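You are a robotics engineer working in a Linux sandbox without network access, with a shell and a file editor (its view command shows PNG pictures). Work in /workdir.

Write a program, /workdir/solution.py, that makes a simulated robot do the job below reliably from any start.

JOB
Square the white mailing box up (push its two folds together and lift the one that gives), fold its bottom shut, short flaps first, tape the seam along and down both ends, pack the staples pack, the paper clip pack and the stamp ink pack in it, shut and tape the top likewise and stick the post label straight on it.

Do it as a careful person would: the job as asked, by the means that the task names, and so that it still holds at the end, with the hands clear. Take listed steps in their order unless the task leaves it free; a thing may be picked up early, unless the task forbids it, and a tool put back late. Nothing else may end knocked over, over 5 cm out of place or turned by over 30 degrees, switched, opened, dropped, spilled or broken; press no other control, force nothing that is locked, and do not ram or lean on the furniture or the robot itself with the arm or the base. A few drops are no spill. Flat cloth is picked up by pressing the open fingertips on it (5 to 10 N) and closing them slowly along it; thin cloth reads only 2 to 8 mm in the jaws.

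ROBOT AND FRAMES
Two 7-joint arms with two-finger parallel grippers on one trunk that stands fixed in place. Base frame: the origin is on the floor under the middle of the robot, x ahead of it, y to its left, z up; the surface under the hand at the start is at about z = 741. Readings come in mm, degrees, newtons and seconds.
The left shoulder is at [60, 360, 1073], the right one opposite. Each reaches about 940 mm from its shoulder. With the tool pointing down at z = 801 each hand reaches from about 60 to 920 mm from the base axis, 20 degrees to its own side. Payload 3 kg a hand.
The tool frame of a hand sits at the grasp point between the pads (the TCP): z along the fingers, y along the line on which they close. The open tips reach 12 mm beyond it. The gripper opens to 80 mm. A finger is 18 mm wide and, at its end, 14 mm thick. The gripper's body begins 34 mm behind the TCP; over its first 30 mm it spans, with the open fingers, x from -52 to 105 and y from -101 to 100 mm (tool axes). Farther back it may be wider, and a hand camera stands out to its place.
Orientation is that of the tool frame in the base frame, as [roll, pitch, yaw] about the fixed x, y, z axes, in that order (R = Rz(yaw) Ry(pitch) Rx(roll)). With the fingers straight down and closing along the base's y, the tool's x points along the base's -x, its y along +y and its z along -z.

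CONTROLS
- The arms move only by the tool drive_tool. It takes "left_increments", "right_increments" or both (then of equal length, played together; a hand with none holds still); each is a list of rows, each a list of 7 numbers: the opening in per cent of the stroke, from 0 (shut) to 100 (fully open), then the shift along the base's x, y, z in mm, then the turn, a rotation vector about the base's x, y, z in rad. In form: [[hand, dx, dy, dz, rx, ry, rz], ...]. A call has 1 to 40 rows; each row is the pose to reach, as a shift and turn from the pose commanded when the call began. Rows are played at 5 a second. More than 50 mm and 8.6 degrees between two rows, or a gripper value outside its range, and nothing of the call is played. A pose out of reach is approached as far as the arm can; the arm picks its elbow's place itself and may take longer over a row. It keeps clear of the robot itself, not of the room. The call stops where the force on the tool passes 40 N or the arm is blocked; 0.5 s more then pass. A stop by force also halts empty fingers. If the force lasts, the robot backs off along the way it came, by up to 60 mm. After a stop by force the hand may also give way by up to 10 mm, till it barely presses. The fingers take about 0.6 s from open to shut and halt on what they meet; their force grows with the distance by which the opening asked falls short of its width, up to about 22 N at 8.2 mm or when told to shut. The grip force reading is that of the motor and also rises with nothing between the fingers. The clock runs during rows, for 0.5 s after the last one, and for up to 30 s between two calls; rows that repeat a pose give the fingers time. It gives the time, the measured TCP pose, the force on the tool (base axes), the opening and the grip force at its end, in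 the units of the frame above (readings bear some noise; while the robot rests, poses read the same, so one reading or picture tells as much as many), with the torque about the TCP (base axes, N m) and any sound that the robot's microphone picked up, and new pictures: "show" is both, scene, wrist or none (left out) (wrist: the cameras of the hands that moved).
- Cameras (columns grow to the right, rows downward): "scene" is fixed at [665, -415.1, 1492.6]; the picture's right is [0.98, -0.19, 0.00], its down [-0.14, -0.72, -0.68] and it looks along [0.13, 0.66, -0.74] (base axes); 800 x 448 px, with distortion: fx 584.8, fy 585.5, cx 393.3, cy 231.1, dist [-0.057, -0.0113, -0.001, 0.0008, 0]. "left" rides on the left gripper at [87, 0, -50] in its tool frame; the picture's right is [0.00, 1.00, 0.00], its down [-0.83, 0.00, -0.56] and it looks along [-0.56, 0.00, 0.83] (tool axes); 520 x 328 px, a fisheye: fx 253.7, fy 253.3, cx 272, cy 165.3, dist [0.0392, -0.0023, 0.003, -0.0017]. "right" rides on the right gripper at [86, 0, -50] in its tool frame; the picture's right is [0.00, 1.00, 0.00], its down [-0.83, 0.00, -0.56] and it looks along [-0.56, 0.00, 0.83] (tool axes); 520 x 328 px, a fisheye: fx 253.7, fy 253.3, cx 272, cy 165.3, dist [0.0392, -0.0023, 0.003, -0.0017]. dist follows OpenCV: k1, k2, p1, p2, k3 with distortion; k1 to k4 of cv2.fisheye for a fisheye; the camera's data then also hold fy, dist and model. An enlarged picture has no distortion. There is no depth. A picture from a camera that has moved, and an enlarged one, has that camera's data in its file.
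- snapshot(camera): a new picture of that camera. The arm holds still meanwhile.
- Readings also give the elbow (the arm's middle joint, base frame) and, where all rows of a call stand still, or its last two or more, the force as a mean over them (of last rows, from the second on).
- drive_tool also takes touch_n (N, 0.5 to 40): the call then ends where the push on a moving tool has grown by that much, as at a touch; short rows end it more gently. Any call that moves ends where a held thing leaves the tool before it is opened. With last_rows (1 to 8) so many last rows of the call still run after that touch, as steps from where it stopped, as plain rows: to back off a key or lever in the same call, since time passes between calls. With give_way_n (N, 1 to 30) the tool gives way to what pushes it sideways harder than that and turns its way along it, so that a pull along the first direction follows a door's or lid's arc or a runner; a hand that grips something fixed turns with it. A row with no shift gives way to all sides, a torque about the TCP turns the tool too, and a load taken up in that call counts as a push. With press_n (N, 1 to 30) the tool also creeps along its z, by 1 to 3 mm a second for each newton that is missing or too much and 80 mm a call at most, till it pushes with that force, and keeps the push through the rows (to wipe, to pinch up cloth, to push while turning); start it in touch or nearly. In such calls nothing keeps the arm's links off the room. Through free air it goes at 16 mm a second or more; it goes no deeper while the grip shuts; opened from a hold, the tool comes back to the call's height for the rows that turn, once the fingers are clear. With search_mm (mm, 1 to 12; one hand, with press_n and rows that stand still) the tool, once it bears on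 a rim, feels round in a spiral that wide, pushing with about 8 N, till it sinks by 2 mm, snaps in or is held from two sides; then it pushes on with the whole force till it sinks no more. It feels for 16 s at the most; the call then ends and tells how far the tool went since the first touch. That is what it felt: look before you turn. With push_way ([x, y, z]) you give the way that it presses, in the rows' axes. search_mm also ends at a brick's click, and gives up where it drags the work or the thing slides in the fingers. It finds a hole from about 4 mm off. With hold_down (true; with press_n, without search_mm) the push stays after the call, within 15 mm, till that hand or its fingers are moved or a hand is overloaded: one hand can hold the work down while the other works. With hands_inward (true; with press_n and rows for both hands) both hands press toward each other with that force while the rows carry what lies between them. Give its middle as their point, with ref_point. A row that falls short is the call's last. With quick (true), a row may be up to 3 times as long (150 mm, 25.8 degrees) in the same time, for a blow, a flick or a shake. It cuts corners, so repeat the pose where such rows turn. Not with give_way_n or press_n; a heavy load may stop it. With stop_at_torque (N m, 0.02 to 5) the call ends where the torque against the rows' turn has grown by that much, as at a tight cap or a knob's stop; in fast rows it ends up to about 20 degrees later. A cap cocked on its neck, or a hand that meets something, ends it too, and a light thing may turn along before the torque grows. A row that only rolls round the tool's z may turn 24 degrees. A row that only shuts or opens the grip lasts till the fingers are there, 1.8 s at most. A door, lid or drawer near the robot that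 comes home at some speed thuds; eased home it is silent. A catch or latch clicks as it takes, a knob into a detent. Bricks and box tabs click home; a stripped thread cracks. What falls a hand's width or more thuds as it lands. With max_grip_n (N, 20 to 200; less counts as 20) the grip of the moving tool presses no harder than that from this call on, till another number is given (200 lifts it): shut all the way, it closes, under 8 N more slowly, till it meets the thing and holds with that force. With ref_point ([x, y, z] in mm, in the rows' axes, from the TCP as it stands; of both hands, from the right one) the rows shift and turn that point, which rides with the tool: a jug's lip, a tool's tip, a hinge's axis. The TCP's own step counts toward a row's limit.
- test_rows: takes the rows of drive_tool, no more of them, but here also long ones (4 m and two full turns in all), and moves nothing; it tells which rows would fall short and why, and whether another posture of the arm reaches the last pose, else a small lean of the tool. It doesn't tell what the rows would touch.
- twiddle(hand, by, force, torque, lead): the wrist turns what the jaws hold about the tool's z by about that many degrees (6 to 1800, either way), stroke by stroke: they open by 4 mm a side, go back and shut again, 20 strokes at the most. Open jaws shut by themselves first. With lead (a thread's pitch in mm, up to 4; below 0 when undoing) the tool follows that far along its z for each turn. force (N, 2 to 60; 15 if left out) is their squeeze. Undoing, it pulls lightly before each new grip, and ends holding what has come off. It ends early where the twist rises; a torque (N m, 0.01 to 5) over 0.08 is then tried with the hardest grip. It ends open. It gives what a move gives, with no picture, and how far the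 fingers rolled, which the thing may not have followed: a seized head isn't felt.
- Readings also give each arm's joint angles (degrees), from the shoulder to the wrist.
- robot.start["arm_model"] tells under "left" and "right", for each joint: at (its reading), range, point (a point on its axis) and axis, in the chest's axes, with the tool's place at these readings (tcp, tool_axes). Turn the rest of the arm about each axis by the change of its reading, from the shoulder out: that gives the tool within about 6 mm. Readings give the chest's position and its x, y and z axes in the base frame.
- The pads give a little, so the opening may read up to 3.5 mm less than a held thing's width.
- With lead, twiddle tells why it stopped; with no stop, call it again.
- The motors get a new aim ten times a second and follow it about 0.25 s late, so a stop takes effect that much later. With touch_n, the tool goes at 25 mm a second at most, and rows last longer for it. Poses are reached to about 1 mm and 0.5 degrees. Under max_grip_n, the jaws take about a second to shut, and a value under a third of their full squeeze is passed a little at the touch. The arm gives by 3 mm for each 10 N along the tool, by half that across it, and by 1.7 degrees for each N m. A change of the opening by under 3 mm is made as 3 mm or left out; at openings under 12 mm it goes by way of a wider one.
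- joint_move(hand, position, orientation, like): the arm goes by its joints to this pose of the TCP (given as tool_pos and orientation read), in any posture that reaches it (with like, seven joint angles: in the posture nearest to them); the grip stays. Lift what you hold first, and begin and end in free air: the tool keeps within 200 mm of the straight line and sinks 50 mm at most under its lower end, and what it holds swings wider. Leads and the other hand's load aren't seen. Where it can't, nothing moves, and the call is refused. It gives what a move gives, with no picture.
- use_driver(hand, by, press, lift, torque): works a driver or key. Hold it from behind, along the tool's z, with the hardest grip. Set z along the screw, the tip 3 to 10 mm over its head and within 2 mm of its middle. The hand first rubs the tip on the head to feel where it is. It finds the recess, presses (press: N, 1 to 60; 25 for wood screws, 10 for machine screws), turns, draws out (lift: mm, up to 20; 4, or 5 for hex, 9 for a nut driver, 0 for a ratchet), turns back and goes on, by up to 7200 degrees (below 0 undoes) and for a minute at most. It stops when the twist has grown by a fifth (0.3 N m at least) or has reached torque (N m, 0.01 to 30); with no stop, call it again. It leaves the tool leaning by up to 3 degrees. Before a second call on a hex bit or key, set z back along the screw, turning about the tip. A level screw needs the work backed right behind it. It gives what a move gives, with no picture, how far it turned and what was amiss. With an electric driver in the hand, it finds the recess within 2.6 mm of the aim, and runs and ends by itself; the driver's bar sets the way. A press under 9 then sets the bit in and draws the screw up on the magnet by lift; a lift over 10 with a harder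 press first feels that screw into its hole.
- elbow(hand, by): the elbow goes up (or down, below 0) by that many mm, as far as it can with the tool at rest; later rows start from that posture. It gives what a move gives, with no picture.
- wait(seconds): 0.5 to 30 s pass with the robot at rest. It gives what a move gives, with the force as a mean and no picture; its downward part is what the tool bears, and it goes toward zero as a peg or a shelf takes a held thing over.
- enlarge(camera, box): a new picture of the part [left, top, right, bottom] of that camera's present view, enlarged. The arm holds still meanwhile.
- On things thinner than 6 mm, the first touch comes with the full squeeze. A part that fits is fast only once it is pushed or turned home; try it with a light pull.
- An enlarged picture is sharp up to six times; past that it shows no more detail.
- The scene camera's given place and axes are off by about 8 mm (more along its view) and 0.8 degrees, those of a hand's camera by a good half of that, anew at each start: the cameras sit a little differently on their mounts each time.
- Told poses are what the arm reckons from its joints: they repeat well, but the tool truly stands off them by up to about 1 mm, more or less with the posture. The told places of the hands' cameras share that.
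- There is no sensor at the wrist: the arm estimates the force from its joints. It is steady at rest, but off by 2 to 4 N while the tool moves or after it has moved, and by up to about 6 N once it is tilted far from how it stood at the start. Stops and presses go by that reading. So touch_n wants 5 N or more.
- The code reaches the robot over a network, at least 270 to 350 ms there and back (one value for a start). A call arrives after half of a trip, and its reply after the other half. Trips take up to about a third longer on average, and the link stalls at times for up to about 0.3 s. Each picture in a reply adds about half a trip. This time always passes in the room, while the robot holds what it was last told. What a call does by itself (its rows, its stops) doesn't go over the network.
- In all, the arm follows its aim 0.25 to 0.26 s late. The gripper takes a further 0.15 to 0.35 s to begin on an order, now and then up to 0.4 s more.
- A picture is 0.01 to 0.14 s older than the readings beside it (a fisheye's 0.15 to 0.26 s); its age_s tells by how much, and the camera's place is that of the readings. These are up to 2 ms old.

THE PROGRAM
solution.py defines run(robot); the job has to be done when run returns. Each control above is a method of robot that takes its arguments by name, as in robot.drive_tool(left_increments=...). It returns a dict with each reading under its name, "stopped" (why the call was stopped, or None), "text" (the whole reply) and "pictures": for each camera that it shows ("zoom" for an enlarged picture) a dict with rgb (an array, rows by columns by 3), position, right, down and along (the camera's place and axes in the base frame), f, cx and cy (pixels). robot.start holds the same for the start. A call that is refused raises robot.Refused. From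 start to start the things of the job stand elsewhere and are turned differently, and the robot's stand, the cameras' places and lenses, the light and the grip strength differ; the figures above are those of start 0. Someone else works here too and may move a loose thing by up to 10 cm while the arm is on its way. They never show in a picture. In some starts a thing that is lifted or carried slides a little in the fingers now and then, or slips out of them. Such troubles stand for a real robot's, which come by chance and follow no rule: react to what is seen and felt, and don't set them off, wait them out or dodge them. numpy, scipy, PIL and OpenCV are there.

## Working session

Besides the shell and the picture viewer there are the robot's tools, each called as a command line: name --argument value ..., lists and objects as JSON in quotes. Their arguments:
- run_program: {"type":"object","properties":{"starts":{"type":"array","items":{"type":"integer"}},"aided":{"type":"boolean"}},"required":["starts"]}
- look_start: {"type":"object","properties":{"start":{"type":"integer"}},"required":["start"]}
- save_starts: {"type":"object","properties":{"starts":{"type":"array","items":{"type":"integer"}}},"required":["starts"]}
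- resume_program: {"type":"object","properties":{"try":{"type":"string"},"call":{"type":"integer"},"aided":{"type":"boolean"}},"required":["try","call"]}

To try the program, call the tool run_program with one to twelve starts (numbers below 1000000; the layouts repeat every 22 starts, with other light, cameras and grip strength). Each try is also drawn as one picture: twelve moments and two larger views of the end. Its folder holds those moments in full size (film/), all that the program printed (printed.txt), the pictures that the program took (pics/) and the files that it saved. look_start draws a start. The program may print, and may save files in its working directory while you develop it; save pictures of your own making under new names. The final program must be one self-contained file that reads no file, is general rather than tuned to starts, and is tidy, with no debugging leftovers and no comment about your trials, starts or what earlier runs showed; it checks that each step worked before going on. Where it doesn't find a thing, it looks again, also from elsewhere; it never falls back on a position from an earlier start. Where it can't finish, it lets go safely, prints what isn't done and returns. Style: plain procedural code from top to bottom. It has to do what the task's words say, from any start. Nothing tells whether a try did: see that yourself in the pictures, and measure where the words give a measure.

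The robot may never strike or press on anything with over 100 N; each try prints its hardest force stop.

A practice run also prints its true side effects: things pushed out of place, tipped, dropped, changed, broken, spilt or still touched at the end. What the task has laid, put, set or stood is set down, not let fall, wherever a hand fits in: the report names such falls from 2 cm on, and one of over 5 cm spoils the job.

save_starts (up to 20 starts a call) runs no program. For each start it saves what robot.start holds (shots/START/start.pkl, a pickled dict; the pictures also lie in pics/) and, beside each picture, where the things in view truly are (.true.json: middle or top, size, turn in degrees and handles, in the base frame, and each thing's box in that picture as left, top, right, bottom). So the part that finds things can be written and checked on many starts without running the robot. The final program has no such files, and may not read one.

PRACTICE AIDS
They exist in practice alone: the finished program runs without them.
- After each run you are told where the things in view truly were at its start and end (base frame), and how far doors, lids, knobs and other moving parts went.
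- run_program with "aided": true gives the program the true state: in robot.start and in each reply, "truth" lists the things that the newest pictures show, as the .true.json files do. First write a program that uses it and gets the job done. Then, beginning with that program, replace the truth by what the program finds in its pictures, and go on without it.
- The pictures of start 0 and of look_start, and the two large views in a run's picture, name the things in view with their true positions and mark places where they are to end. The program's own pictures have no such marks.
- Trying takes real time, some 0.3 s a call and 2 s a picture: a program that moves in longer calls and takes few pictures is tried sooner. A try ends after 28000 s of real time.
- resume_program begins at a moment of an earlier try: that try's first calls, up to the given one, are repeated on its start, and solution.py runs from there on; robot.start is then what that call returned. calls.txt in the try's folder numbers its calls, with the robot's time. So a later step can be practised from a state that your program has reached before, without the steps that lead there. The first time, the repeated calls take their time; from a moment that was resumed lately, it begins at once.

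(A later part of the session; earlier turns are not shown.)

```bash
cd /workdir && wc -l p/*.py
```

```text
   217 p/1base.py
   192 p/2kin.py
   184 p/3ways.py
    89 p/4shape.py
   208 p/5look.py
   227 p/6find.py
   775 p/7job.py
   119 p/dev.py
    34 p/devtruth.py
  2045 total
```

```bash
cd /workdir && cat p/1base.py && cat b.py
```

```text
from contextlib import suppress
from itertools import product

import numpy as np
import cv2
from scipy.spatial.transform import Rotation
from scipy.spatial.distance import cdist

HANDS = ("left", "right")
SIDE = {"left": 1, "right": -1}
X, Y, Z = np.eye(3)
TABLE_HEIGHT = 741                                # about; it is felt before the work begins
TIP = (9, 0, 12)                                  # the fingertips' edge on the camera's side
HALF_L, HALF_W, HALF_H, FLAP = 110, 75.5, 50.5, 75    # the box: inside length and width, long flaps' hinges, flaps
LABEL_SIDE = 42                                   # from the seam to the label's middle
STANDING, UPRIGHT = 176.5, 102.5                  # the height of the rim: the box on its open flaps, on its shut bottom
PACKS = {"staples pack": (75, 45, 35), "paper clip pack": (48, 65, 30), "stamp ink pack": (70, 36, 36)}
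STOWAGE = {                                       # in the box: the gripped end's place and foot, from it to the jaws, the hand's lean
    "staples pack": (16, 3, -9.5, 20), "paper clip pack": (21.5, 3, 11, 26), "stamp ink pack": (25, 38, -17, 20)}
COLOURS = {                                       # against white card, in logs: brightness, red to green, green to blue
    "card": ((-1.1, 1), (-.06, .05), (-.08, .08)), "paper": ((-.45, 1), (-.07, .05), (-.1, .08)),
    "dark": ((-4, -.65), (-.15, .05), (-.22, .05)), "wood": ((-1, .3), (0, .25), (.09, .32)),
    "board": ((-1.3, .2), (.095, .25), (.1, .35)), "tape": ((-2, .3), (.18, .5), (.2, 1.1)),
    "red": ((-3, .3), (.4, 3), (-.3, .28)), "yellow": ((-2, .3), (-.05, .26), (.45, 3)), "blue": ((-3, .3), (-3, -.1), (-3, -.2))}
ENOUGH = 0.42                                     # the share of its edges by which a thing is known
S = {}                                            # all that is known of the robot and the room


class Trouble(Exception):
    """A step that cannot be done."""


def check(good, complaint):
    if not good:
        raise Trouble(complaint)


def sin(deg):
    return np.sin(np.radians(deg))


def cos(deg):
    return np.cos(np.radians(deg))


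def heading(v):
    return np.degrees(np.arctan2(v[1], v[0]))


def unit(v):
    v = np.asarray(v, float)
    return v / np.linalg.norm(v)


def rot(axis, deg):
    return Rotation.from_rotvec(unit(axis) * np.radians(deg)).as_matrix()


def rotvec(R):
    return Rotation.from_matrix(R).as_rotvec()


def frame(p=(0, 0, 0), R=np.eye(3)):
    T = np.eye(4)
    T[:3, :3], T[:3, 3] = R, p
    return T


def inv(T):
    return frame(-T[:3, :3].T @ T[:3, 3], T[:3, :3].T)


def at(T, p):
    return np.asarray(p, float) @ T[:3, :3].T + T[:3, 3]


def at_each(frames, points):
    return np.asarray(points, float) @ frames[:, :3, :3].transpose(0, 2, 1) + frames[:, None, :3, 3]


def tool(p, z, x):
    """A tool pose: fingers along z, the camera's side as near to x as can be."""
    z = unit(z)
    y = unit(np.cross(z, x))
    return frame(p, np.column_stack([np.cross(y, z), y, z]))


def shifted(T, d):
    return frame(T[:3, 3] + d, T[:3, :3])


def turned(T, axis, deg, about):
    R = rot(axis, deg)
    return frame(about + R @ (T[:3, 3] - about), R @ T[:3, :3])


def level(F):
    return frame(F[:3, 3], rot(Z, heading(F[:3, 0])))


def facing(F, turn=0):
    """The frame turned by that much about the vertical, and by half a turn more if x would point at the robot."""
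    F = F @ frame(R=rot(Z, turn))
    return F @ frame(R=rot(Z, 180 * (F[:2, 0] @ F[:2, 3] < 0)))


def measured(hand):
    r = S["last"]
    return frame(r[hand + "_tool_pos"], Rotation.from_euler("xyz", r[hand + "_orientation"], degrees=True).as_matrix())


def force(hand):
    return np.array(S["last"][hand + "_wrist_force"], float)


def width(hand):
    return S["last"][hand + "_gripper_width"]


def holds(hand, name):
    return S["held"].get(hand, [None])[0] == name


def note(reply):
    """Take note of the robot's readings, and feel whether the jaws still hold their loads."""
    S["last"].update(reply)
    if reply["stopped"]:
        S["aim"] = {hand: measured(hand) for hand in HANDS}
    for hand, (name, hold) in list(S["held"].items()):
        if name != "label" and (width(hand) < max(S["grip"][hand] + 0.8, 15) or "left the tool" in reply["text"]):
            leave(hand)
            raise Trouble("the %s has slipped out of the jaws" % name)
    return reply


def begin(robot):
    S.update(robot=robot, last=dict(robot.start), model=robot.start.get("arm_model"), chest=robot.start["chest position"])
    S.update(at={}, solids={}, held={}, homes={}, size=dict(PACKS))
    S["aim"] = {h: measured(h) for h in HANDS}
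    S["grip"] = {h: width(h) for h in HANDS}


def between(A, B, t):
    w = rotvec(B[:3, :3] @ A[:3, :3].T)
    return frame(A[:3, 3] + t * (B[:3, 3] - A[:3, 3]), Rotation.from_rotvec(t * w).as_matrix() @ A[:3, :3])


def gap(A, B):
    return np.linalg.norm(A[:3, 3] - B[:3, 3]), np.degrees(np.linalg.norm(rotvec(B[:3, :3] @ A[:3, :3].T)))


def close(A, B, mm, degrees):
    return np.all(np.less(gap(A, B), (mm, degrees)))


def pieces(ways, step, turn):
    """Cut ways that are played together into rows of at most that step and turn."""
    legs = max(len(w) for w in ways)
    ways = [w + w[-1:] * (legs - len(w)) for w in ways]
    rows = [[] for w in ways]
    for i in range(legs - 1):
        n = max(1, int(np.ceil(np.max([np.divide(gap(w[i], w[i + 1]), (step, turn)) for w in ways]) - 1e-6)))
        for w, row in zip(ways, rows):
            row += [between(w[i], w[i + 1], (k + 1) / n) for k in range(n)]
    return rows


def move(ways, step=30.0, turn=6.0, **options):
    """Drive one or both hands through their lists of poses; gives the sounds heard meanwhile."""
    poses = dict(zip(ways, pieces([[S["aim"][hand]] + list(w) for hand, w in ways.items()], step, turn)))
    heard = ""
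    for first in range(0, max(map(len, poses.values())), 40):
        rows = {}
        for hand in ways:
            A, part = S["aim"][hand], poses[hand][first:first + 40]
            rows[hand + "_increments"] = [np.r_[np.clip(S["grip"][hand] / 0.8, 0, 100), T[:3, 3] - A[:3, 3],
                                                rotvec(T[:3, :3] @ A[:3, :3].T)].tolist() for T in part]
        reply = S["robot"].drive_tool(**rows, **options)
        S["aim"].update({hand: poses[hand][first:first + 40][-1] for hand in ways})
        heard += str(note(reply).get("heard", ""))
        if "out of reach" in reply["text"] or "would meet" in reply["text"]:
            S["aim"].update({hand: measured(hand) for hand in ways})
            raise Trouble("a hand fell short of its way")
        if reply["stopped"]:
            check("touch_n" in options, reply["stopped"])
            break
    return heard


def go(hand, *poses, **options):
    return move({hand: poses}, **options)


def part(ways, first, last=None):
    return {hand: way[first:last] or way[-1:] for hand, way in ways.items()}


def placed(F, ways):
    return {hand: [F @ T for T in way] for hand, way in ways.items()}


def grip(hand, mm):
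    if abs(S["grip"][hand] - mm) > 1:
        S["grip"][hand] = mm
        go(hand, S["aim"][hand])
    return width(hand)


def wait(seconds):
    note(S["robot"].wait(seconds=seconds))


def touch_down(hand, depth):
    """Lower the hand till it touches; gives its pose there."""
    go(hand, shifted(S["aim"][hand], -depth * Z), step=2, touch_n=6)
    check(S["last"]["stopped"], "the %s hand felt nothing under it" % hand)
    return measured(hand)
# usage: b.py [final|see] [last=N] [run_start step]
import sys,glob,re,pickle,base64,zlib,py_compile,os
open('/workdir/solution.py','w').write('def run(robot): print("BUILD FAILED")\n'); a=sys.argv[1:]; mode=a.pop(0); last=99
if a and a[0].startswith('last='): last=int(a.pop(0)[5:])
s="".join(open(f).read() for f in sorted(glob.glob('/workdir/p/[0-9]*.py')))
if mode=='final': s="".join(l for l in s.splitlines(True) if not l.rstrip().endswith('# DEV'))
else:
    res=None
    if a:
        k=a[0].split('_'); d=glob.glob('/workdir/runs/%03d_start%s'%(int(k[0]),k[1] if k[1:] else '*'))[0]; raw=open(d+'/state%s.pkl'%a[1],'rb').read(); res=base64.b64encode(zlib.compress(raw))
        print("resume",os.path.basename(d),"call",pickle.loads(raw)[1]["calls"])
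    dev=open('/workdir/p/dev.py').read()+"RESUME=%r\nLAST=%d\n"%(res,last)
    k=s.index("STEPS = ["); s=s[:k]+dev+"\n\n"+s[k:]
open('/workdir/solution.py','w').write(s); py_compile.compile('/workdir/solution.py',doraise=True)
```

```bash
cd /workdir && sed -n 1,400p p/7job.py
```

```text
def view(hand, point, azimuth, far, slope, other_idle=True):
    """Bring a hand's camera to look at a point from that far and that steeply, or less steeply or askew if the arm wants it."""
    sight, poses = unit((-.56, 0, .83)), []
    for roll, less in product((0, -35, 35, -70, 70), (0, 6, 12)):
        R = rot(Z, azimuth) @ rot(Y, slope - less - 56) @ tool(0 * Z, -Z, -X)[:3, :3] @ rot(sight, roll)
        poses.append(frame(point - R @ (far * sight + (87, 0, -50)), R))
    room = postures(hand, [np.eye(4)], poses, solids(), 16)[1].max(1)
    room = np.minimum(room, hand_clearance([np.eye(4)], 80, poses, solids()) / 3)
    grip(hand, 80)
    travel(hand, [poses[np.argmax(np.minimum(room, 8))]], other_idle)


def nearest_first(hands, point):
    return sorted(hands, key=lambda hand: np.linalg.norm(S["aim"][hand][:2, 3] - point[:2]))


def look_at(name, hands=HANDS):
    """Find a thing with the free hands' cameras; failing that, look from elsewhere and all over the table."""
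    hands = [hand for hand in hands if hand not in S["held"]]
    for swing, farther in ((0, 0), (20, 80), (-10, 0), (35, 40)):
        before, middle = S["at"][name], middle_of(name)
        for i, hand in enumerate(nearest_first(hands, middle)):
            if name == "box":
                view(hand, middle, heading(middle) + (swing - 62) * SIDE[hand], 400 + farther, 52, i == 0)
            else:
                view(hand, middle, heading(middle - 360 * SIDE[hand] * Y) + swing * SIDE[hand], 300 + farther, 56)
        pics = pictures(hands)
        if not locate(name, pics):
            locate(name, pics + (look_over_table(0) if swing < 0 and not S["held"] else pictures(["scene"])), all_over(name))
        elif gap(before, S["at"][name])[0] < 50:
            return pics
    raise Trouble("the %s was not found as it should be" % name)


def look_for_fallen(hand, name):
    """Find a thing that has left the jaws, from three sides or more."""
    pics = []
    for swing, far in ((-20, 400), (25, 400), (0, 300), (45, 330), (-40, 330), (10, 460)):
        middle = middle_of(name)
        with suppress(Trouble):
            view(hand, middle, heading(middle - 360 * SIDE[hand] * Y) + swing * SIDE[hand], far, 60)
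            pics += pictures([hand])
            match, F = search_fallen(name, pics[-3:]) if len(pics) > 1 else (0, None)
            fallen(name, pics[-3:], match, F)  # DEV
            if match > ENOUGH / 2:
                put(name, F)
            if match > ENOUGH and len(pics) > 2:
                return F
    put(name, shifted(S["at"][name], (at(S["at"]["table"], (200, -700, 30)) - middle_of(name)) / 3))
    raise Trouble("the %s was not found again" % name)


def expect(F=None, **form):
    """See that the box has become so, at a new place if one is given; if not, it is taken to be as it was."""
    place, old = S["at"]["box"], dict(S["form"])
    reform(F, **form)
    try:
        pics = look_at("box")
    except Trouble:
        reform(place, **old)
        raise
    if F is not None:
        S["homes"]["box"] = S["at"]["box"]
    return pics


def approach(name, ways, openings, base=lambda F: F, keep_off=()):
    """Bring the hands to the beginning of their ways at a thing, and see that it is still there; gives the ways."""
    confirmed = False
    for attempt in range(4):
        before = S["at"][name]
        for i, hand in enumerate(nearest_first(ways, before[:3, 3])):
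            grip(hand, openings[hand] if isinstance(openings, dict) else openings)
            travel(hand, placed(base(before), ways)[hand], i == 0, [(base(before) @ T, half) for T, half in keep_off])
        if still_there(name, list(ways)) or confirmed:
            return placed(base(S["at"][name]), ways)
        look_at(name, HANDS if name == "box" else list(ways))
        confirmed = gap(before, S["at"][name])[0] < 5
        check(name != "box" or close(before, S["at"][name], 20, 5), "the box has been moved")
    raise Trouble("the %s does not stay in its place" % name)


def look_over_table(swing):
    """Pictures of both ends of the table and of its middle."""
    pics = []
    for hand, x, y in (("left", 250, -520), ("left", 280, -280), ("right", 250, -680), ("right", 180, -980))[not swing::1 + (not swing)]:
        point = at(S["at"]["table"], (x, y, 30))
        view(hand, point, heading(point - 360 * SIDE[hand] * Y) + swing * SIDE[hand], 350, 56)
        pics += pictures([hand])
    return pics + pictures(["scene"])


def find_all(names, pics, enough=ENOUGH):
    """Search the table for things, in these pictures and then in others; gives the names of those not found."""
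    for swing in (20, -10, None):
        names = [name for name in names if not locate(name, pics, all_over(name), enough)]
        if not names or swing is None:
            return names
        pics = look_over_table(swing)


def feel_table():
    """The table's height, felt at a free spot."""
    down, table = tool(12 * Z, -Z, -X), S["at"]["table"]
    spots = [table @ frame((x, y, 0)) for x in (60, 100) for y in range(-420, -200, 30)]
    clear = hand_clearance([down], 30, spots, solids("table", "room"))
    T = spots[np.argmax(np.minimum(clear, 45))] @ down
    grip("left", 30)
    travel("left", [shifted(T, 130 * Z), T], True)
    go("left", shifted(T, 25 * Z), step=20)
    height = touch_down("left", 50)[2, 3] - 12.3
    go("left", shifted(T, 130 * Z))
    return height


def survey():
    """Find the table and the flat box, set the cameras right on the box, then find the other things."""
    S.update(at={}, solids={}, form=dict(stance="lying", shear=2, upper=[0, 0, 0, 0], lower=0, taped=False))
    S["mount"] = {camera: np.zeros(6) for camera in (*HANDS, "scene")}
    for attempt in range(3):
        first = pictures(S["mount"])
        S["white"] = {pic["name"]: guess_white(pic) for pic in first}
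        if find_table(first, TABLE_HEIGHT):
            break
        move({hand: [shifted(S["aim"][hand], (-30, 0, 50))] for hand in HANDS})
    check("table" in S["at"], "the table was not found")
    locate("leaflet", first, all_over("leaflet"))
    check(not find_all(["box"], first, 0.6 * ENOUGH), "the flat box was not found")
    middle, pics = at(S["at"]["box"], -75 * Y), []
    for hand in HANDS[::-1]:
        park(HANDS[hand == "left"])
        for azimuth, far, slope in ((-85, 320, 68), (20, 330, 50), (-30, 270, 50)):
            view(hand, middle + 40 * SIDE[hand] * Y, heading(middle) + azimuth * SIDE[hand], far, slope)
            pics += pictures([hand])
    pics += look_over_table(0)
    check(locate("box", pics[:6], enough=0.4 * ENOUGH) and calibrate(pics, 10), "the box does not lie still")
    find_table(first + pics, S["at"]["box"][2, 3])
    find_all(["leaflet", "board"], first + pics)
    missing = find_all(["tape gun", "label feeder"], pics[6:]) or find_all(PACKS, pics[6:])
    check(not missing, "not found: " + ", ".join(missing))
    up = feel_table() - S["at"]["table"][2, 3]
    for name, F in S["at"].items():
        put(name, shifted(F, up * Z))
    calibrate(pics, 0.1)
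    find_table(first + pics, S["at"]["table"][2, 3])
    put("box", shifted(S["at"]["box"], (S["at"]["table"] - S["at"]["box"])[2, 3] * Z))
    surveyed(first + pics)  # DEV
    expect(S["at"]["box"])


def best_place(ways, turns, radius, near, depths=(80, 100, 120, 140), more=(), free=None, local=()):
    """The place on the table, facing away from the robot by about one of the turns, where the hands best do these ways."""
    table, things = S["at"]["table"], solids("box", "wings", "table")
    ahead = at(inv(table), (640, 0, 0))[1]
    spots = [at(table, (x, ahead + y, 0)) for x in depths for y in range(-150, 301, 30)]
    places = np.array([frame(p, rot(Z, heading(p) + turn)) for p in spots for turn in turns] + list(more))
    for finer in range(3):
        clear = np.min([hand_clearance(way, opening, places, things) for hand, way, opening in ways], 0)
        clear = np.minimum(clear, [free(F) for F in places] if free else distance(places[:, :3, 3], things) - radius)
        depth = at(inv(table), places[:, :3, 3])[:, 0]
        worth = 2 * np.minimum(clear, 8) + 0.3 * np.minimum(clear, 25) + 0.1 * np.minimum(depth, 115)
        worth += [4 * (max(gap(F, near)) < 1) - gap(F, near)[0] / 100 for F in places]
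        room = np.full(len(places), 25.0)
        likely = np.argsort(np.abs(places[:, 1, 3]) / 20 + places[:, 0, 3] / 20 - worth)[:90]
        for hand, way, opening in ways:
            rooms = postures(hand, way[::2] + way[-1:], places[likely], solids("box", "wings"), 14, local)[1]
            room[likely] = np.minimum(room[likely], rooms.max(1))
            total = worth + room + 3 * np.minimum(room - 10, 0)
            likely = likely[np.argsort(-total[likely], kind="stable")[:max(25, len(likely) * 3 // 4)]]
        best = places[likely[0]]
        log("place", at(inv(table), best[:3, 3]), heading(best[:3, 0]).round(), "room %.0f clear %.0f" % (room[likely[0]], clear[likely[0]]))  # DEV
        if room[likely[0]] > 10 and clear[likely[0]] > 5:
            break
        places = np.array([shifted(F, table[:3, :3] @ (x, y, 0)) @ frame(R=rot(Z, turn)) for F in places[likely[:4]]
                           for x, y, turn in product((0, 10), (-14, -7, 0, 7, 14), (-4, 0, 4))])
    return best


def both(ways, opening, F=np.eye(4)):
    return [(hand, way, opening) for hand, way in placed(F, ways).items()]


def plan_slide(start):
    """A small step that frees the flat box from its neighbours, and a place beyond where both hands have room at its folds."""
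    def low_edges(blocks):
        P = marked(outline(blocks, 6), blocks)[0]
        return P[P[:, 2] < start[2, 3] + 25]

    def margin(places, most):
        """The least room round the box at these places; the gun, which turns at the lightest touch, counts thrice."""
        flat = [block(np.eye(4), (-126, -261, -99), (126, 110, 99))]
        room = [distance(at_each(np.linalg.inv(places), P), flat).min() for P in (gun, others)]
        return min(room[0], room[1] + 8, most) + 2 * min(0, room[0] - 6)

    def effort(step):
        return sum(gap(step, np.eye(4))) / 20 + abs(at(step, handle) - handle)[0] / 5

    def on_way(step, F, most):
        return margin([between(start @ step, F, t) for t in np.linspace(0, 1, 12)], most)

    def free(F):
        return margin([F], 25) + 3 * (max(on_way(step, F, 5) for step in steps) - 5)

    gun, others = low_edges(S["solids"]["tape gun"]), low_edges(solids("box", "wings", "table", "room", "tape gun"))
    handle = at(inv(start) @ S["at"]["tape gun"], (-290, 33, 0))
    lines = [[frame(y * Y, rot(Z, turn)) for y in range(-60, 61, 5)] for turn in (-6, -3, 0, 3, 6)]
    steps = [max(line, key=lambda step: margin([start @ step], most) - effort(step)) for line in lines for most in (7, 16)]
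    work = both(squaring_ways(27), 40) + both(opening_ways(), 50) + both(rolling_ways(113, 95, 125.5, -45), 60)
    goal = best_place(work, (-20, -10, 0, 10), 0, start, (85, 105, 125, 150), [start], free)
    aside = max(steps, key=lambda step: on_way(step, goal, 12) - effort(step))  # DEV
    log("aside", aside[:2, 3], heading(aside[:3, 0]).round(), np.array([[distance(P, [block(F, (-126, -261, -99), (126, 110, 99))]).min() for F in [start] + [between(start @ aside, goal, t) for t in (0, .1, .2, .4, .6, .8, 1)]] for P in (gun, others)]).round().astype(int).tolist())  # DEV
    return max(steps, key=lambda step: on_way(step, goal, 12) - effort(step)), goal


def slide_flat_box():
    start = S["at"]["box"]
    aside, goal = plan_slide(start)
    if max(gap(start, goal)) > 1:
        approach("box", sliding_ways(aside, inv(start) @ goal), 60)
        ways = placed(S["at"]["box"], sliding_ways(aside, inv(S["at"]["box"]) @ goal))
        move(part(ways, 1, 2))
        for hand, way in ways.items():
            up = touch_down(hand, 30)[2, 3] - way[2][2, 3] - 3
            ways[hand] = [shifted(T, up * Z) for T in way]
        move(part(ways, 2, -1), step=12, turn=3)
        move(part(ways, -1), step=15)
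        expect(goal)
        check(close(goal, S["at"]["box"], 25, 8), "the box did not slide to its place")


def lift_fold():
    if S["form"]["shear"] > 15:
        return
    ways = approach("box", opening_ways(), 50)
    move({hand: [shifted(ways[hand][1], 18 * Z)] for hand in HANDS})
    felt = [touch_down(hand, 36)[2, 3] - 12 - S["at"]["table"][2, 3] for hand in HANDS]
    log("felt", felt)  # DEV
    check(max(felt) < 4, "a finger came down on the box")
    ways = {hand: [shifted(T, up * Z) for T in ways[hand]] for hand, up in zip(HANDS, felt)}
    move(part(ways, 1, 11), step=5)
    move(part(ways, 11), step=12)
    expect(shear=27)
    check(S["form"]["shear"] > 15, "the fold did not stay up")


def square_box():
    if S["form"]["shear"] > 80:
        return
    ways = approach("box", squaring_ways(S["form"]["shear"]), {"left": 50, "right": 40})
    move(part(ways, 1, 2), step=20)
    move({"left": ways["left"][2:-2], "right": ways["right"][2:-10]}, step=6)
    st("square")  # DEV
    go("left", *ways["left"][-2:])
    go("right", *ways["right"][-10:-5], step=6)
    st("over")  # DEV
    wait(3 if S["form"]["shear"] < 60 else 20)
    go("right", *ways["right"][-5:], step=6)
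    expect(shear=90)
    check(S["form"]["shear"] > 80, "the box does not stay square")


def roll(half, before, after, first, base, goal, turn=90):
    """Tip the box away from the robot between both hands, carrying the clamp's foot to the goal."""
    approach("box", rolling_ways(half, before, after, first, inv(base(S["at"]["box"])) @ goal, turn), 60, base)
    F = base(S["at"]["box"])
    ways = placed(F, rolling_ways(half, before, after, first, inv(F) @ goal, turn))
    move(part(ways, 1, 2), step=20)
    move(part(ways, 2, 3), step=5)
    move(part(ways, 3, -2), step=15)
    move(part(ways, -2, -1), step=5)
    move(part(ways, -1))


def bring_box_back():
    """If the box has got out of its place, slide or carry it there again."""
    home, stance, shear = S["homes"]["box"], S["form"]["stance"], S["form"]["shear"]
    turn = 90 * (abs(unit(home[:2, 3]) @ home[:2, 0]) < 0.8)
    if close(facing(home, turn), facing(S["at"]["box"], turn), 20, 5):
        return
    S["homes"]["box"] = S["at"]["box"]
    if holds("right", "tape gun"):
        put_gun_back()
    if shear < 5:
        slide_flat_box()
    elif shear > 80 and not S["held"]:
        height = {"lying": 95, "standing": 126, "on end": 114, "upright": 75}[stance]
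        roll(113 if turn or stance == "lying" else 78.5, height, height, 0, lambda F: facing(F, turn), facing(home, turn), 0)
        expect(home)


def turn_box(goal, rim, sides):
    """Pinch the flap of one of those sides and drag the box round to the goal, which may be met either way round."""
    def way(start, hold, end):
        drag = [between(start, end, t) @ hold[-1] for t in np.linspace(0.1, 1, 10)]
        return [start @ T for T in hold] + drag + [shifted(drag[-1], 55 * Z)]

    start = S["at"]["box"]
    holds = [hold for side in sides for hold in flap_holds(rim, side, S["form"]["upper"][side])]
    ends = [end for end in (goal, goal @ frame(R=rot(Z, 180))) if gap(start, end)[1] < 135]
    choices = [(hand, hold, end) for hand in HANDS for hold in holds for end in ends]
    rooms = []
    for hand, hold, end in choices:
        parked = block(frame(R=rot(Z, heading(start[:3, 3]))) @ frame((0, -SIDE[hand] * 400, start[2, 3])), (0, -170, 250), (500, 170, 900))
        room = postures(hand, way(start, hold, end), [np.eye(4)], solids("box", "wings") + [parked], 20)[1].max()
        rooms.append(min(room, 30) - gap(start, end)[1] / 10)
    hand, hold, end = choices[np.argmax(rooms)]
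    log("turn", hand, np.array(rooms))  # DEV
    park(HANDS[hand == "left"])
    approach("box", {hand: [inv(start) @ T for T in way(start, hold, end)]}, 50)
    poses = way(S["at"]["box"], hold, end)
    go(hand, *poses[:2], step=15)
    check(grip(hand, 0) > 0.8, "the jaws missed the flap")
    go(hand, *poses[2:-1], step=15, turn=5)
    grip(hand, 40)
    go(hand, poses[-1])
    expect(end, long=0.75 * np.mean(S["form"]["upper"][::2]))
    check(close(end, S["at"]["box"], 25, 8), "the box did not turn to its place")


def taping_place(top):
    work = [("right", [T @ GUN_HOLD for leg in taping_way(top) for T in leg], 22), ("left", holding_way(top), 60)]
    if top > STANDING:
        work += both(long_flap_ways(STANDING, 0), 70) + both(rolling_ways(78.5, 126, 114, -45), 60)
        work += both(rolling_ways(78.5, 114, 75, -60), 60)
    else:
        work += both(long_flap_ways(UPRIGHT, -65), 70) + both(labelling_ways(top), 50)
    return best_place(work, (-20, -10, 0, 10), 135, S["at"]["box"])


def stand_box_up():
    work = both(short_flap_ways(STANDING, 155), 80) + both(rolling_ways(113, 95, 125.5, -45), 60, frame(18 * X))
    goal = best_place(work, (-20, -10, 0, 10), 135, S["at"]["box"])
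    middle = frame(-HALF_W * cos(S["form"]["shear"]) * Y)
    roll(113, 95, 125.5, -45, lambda F: F @ middle, goal @ frame(18 * X))
    expect(goal @ frame(R=rot(Z, 90)), stance="standing", shear=90)


def fold_short_flaps(rim):
    ways = approach("box", short_flap_ways(rim, 155), 80, lambda F: facing(F, 90))
    move(part(ways, 1, 2), step=15)
    move(part(ways, 2, -4), step=6)
    wait(12)
    move(part(ways, -4, -1), step=8)
    move(part(ways, -1))
    expect(short=92)
    check(min(S["form"]["upper"][1::2]) > 82, "a short flap springs up too far")


def fold_long_flaps(rim):
    ways = approach("box", long_flap_ways(rim, min(S["form"]["upper"][::2])), 70, facing)
    move(part(ways, 1, 2), step=15)
    move(part(ways, 2, -4), step=6)
    wait(30)
    move(part(ways, -4), step=10)
    expect(long=50)
    check(min(S["form"]["upper"][::2]) > 38, "a long flap springs up too far")


def room_for(hand, name, way, opening):
    """The room that an arm and its hand have on a way to a thing."""
    return min(posture(hand, way)[1], 5 + hand_clearance(way, opening, [np.eye(4)], solids(name, "table", "board"))[0])


def tip_over(hand, name, F, half, height):
    """Lay down a thing that stands on the frame's origin, best along its x, or else the other way."""
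    ways, rooms = [], []
    for back, turn, lean in product((0, 180), range(0, 360, 90), (0, 25)):
        G = F @ frame(R=rot(Z, back))
        ways.append([turned(G @ T, np.cross(F[:3, 3], Z), lean, at(G @ T, 12 * Z)) for T in tipping_way(half, height, turn)])
        landing = at(G, (half + 0.7 * height, 0, 10))
        free = min(distance(landing, solids(name, "table", "board")) - height / 2, at(inv(S["at"]["table"]), landing)[0])
        rooms.append(min(free / 3, room_for(hand, name, ways[-1], 0), 15) - back / 60 - lean / 10)
    way = approach(name, {hand: [inv(S["at"][name]) @ T for T in ways[np.argmax(rooms)]]}, 80)[hand]
    log("tip", np.round(rooms))  # DEV
    grip(hand, 0)
    go(hand, *way[:2], step=15)
    go(hand, *way[2:], step=5)


def swing_gun_home():
    """Take the gun lightly by the end of its handle, so that it hangs, and lay it at its place right side up."""
    def worth(camera, lean, roll):
        return min(room_for("right", "tape gun", swinging_way(F, camera, lean, roll), 45), 15) - abs(lean) / 10 - abs(roll) / 2

    F, home = S["at"]["tape gun"], S["homes"]["tape gun"]
    choice = max(product((1, -1), (0, -20, 20, 40), (0, -12, 12)), key=lambda choice: worth(*choice))
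    log("swing", choice, worth(*choice))  # DEV
    way = approach("tape gun", {"right": [inv(F) @ T for T in swinging_way(F, *choice)]}, 45)["right"]
    go("right", *way[:2], step=15)
    check(abs(grip("right", 18) - 23) < 3.5, "the jaws missed the gun's handle")
    take("right", "tape gun", tool((-278, 33, 0), X, choice[0] * Z))
    go("right", *way[2:], shifted(way[-1], 90 * Z), step=12)
    way = swinging_way(home, choice[0], steepest=84)[::-1]
    above = shifted(way[0], 40 * Z)
    travel("right", [turned(above, np.cross(Z, home[:3, 0]), 30, above[:3, 3]), above] + way)
    go("right", above, turn=3)
    longer = max(0, touch_down("right", 80)[2, 3] - way[0][2, 3])
    st("hung %.1f" % (measured("right")[2, 3] - home[2, 3] + 29), ["right"])  # DEV
```

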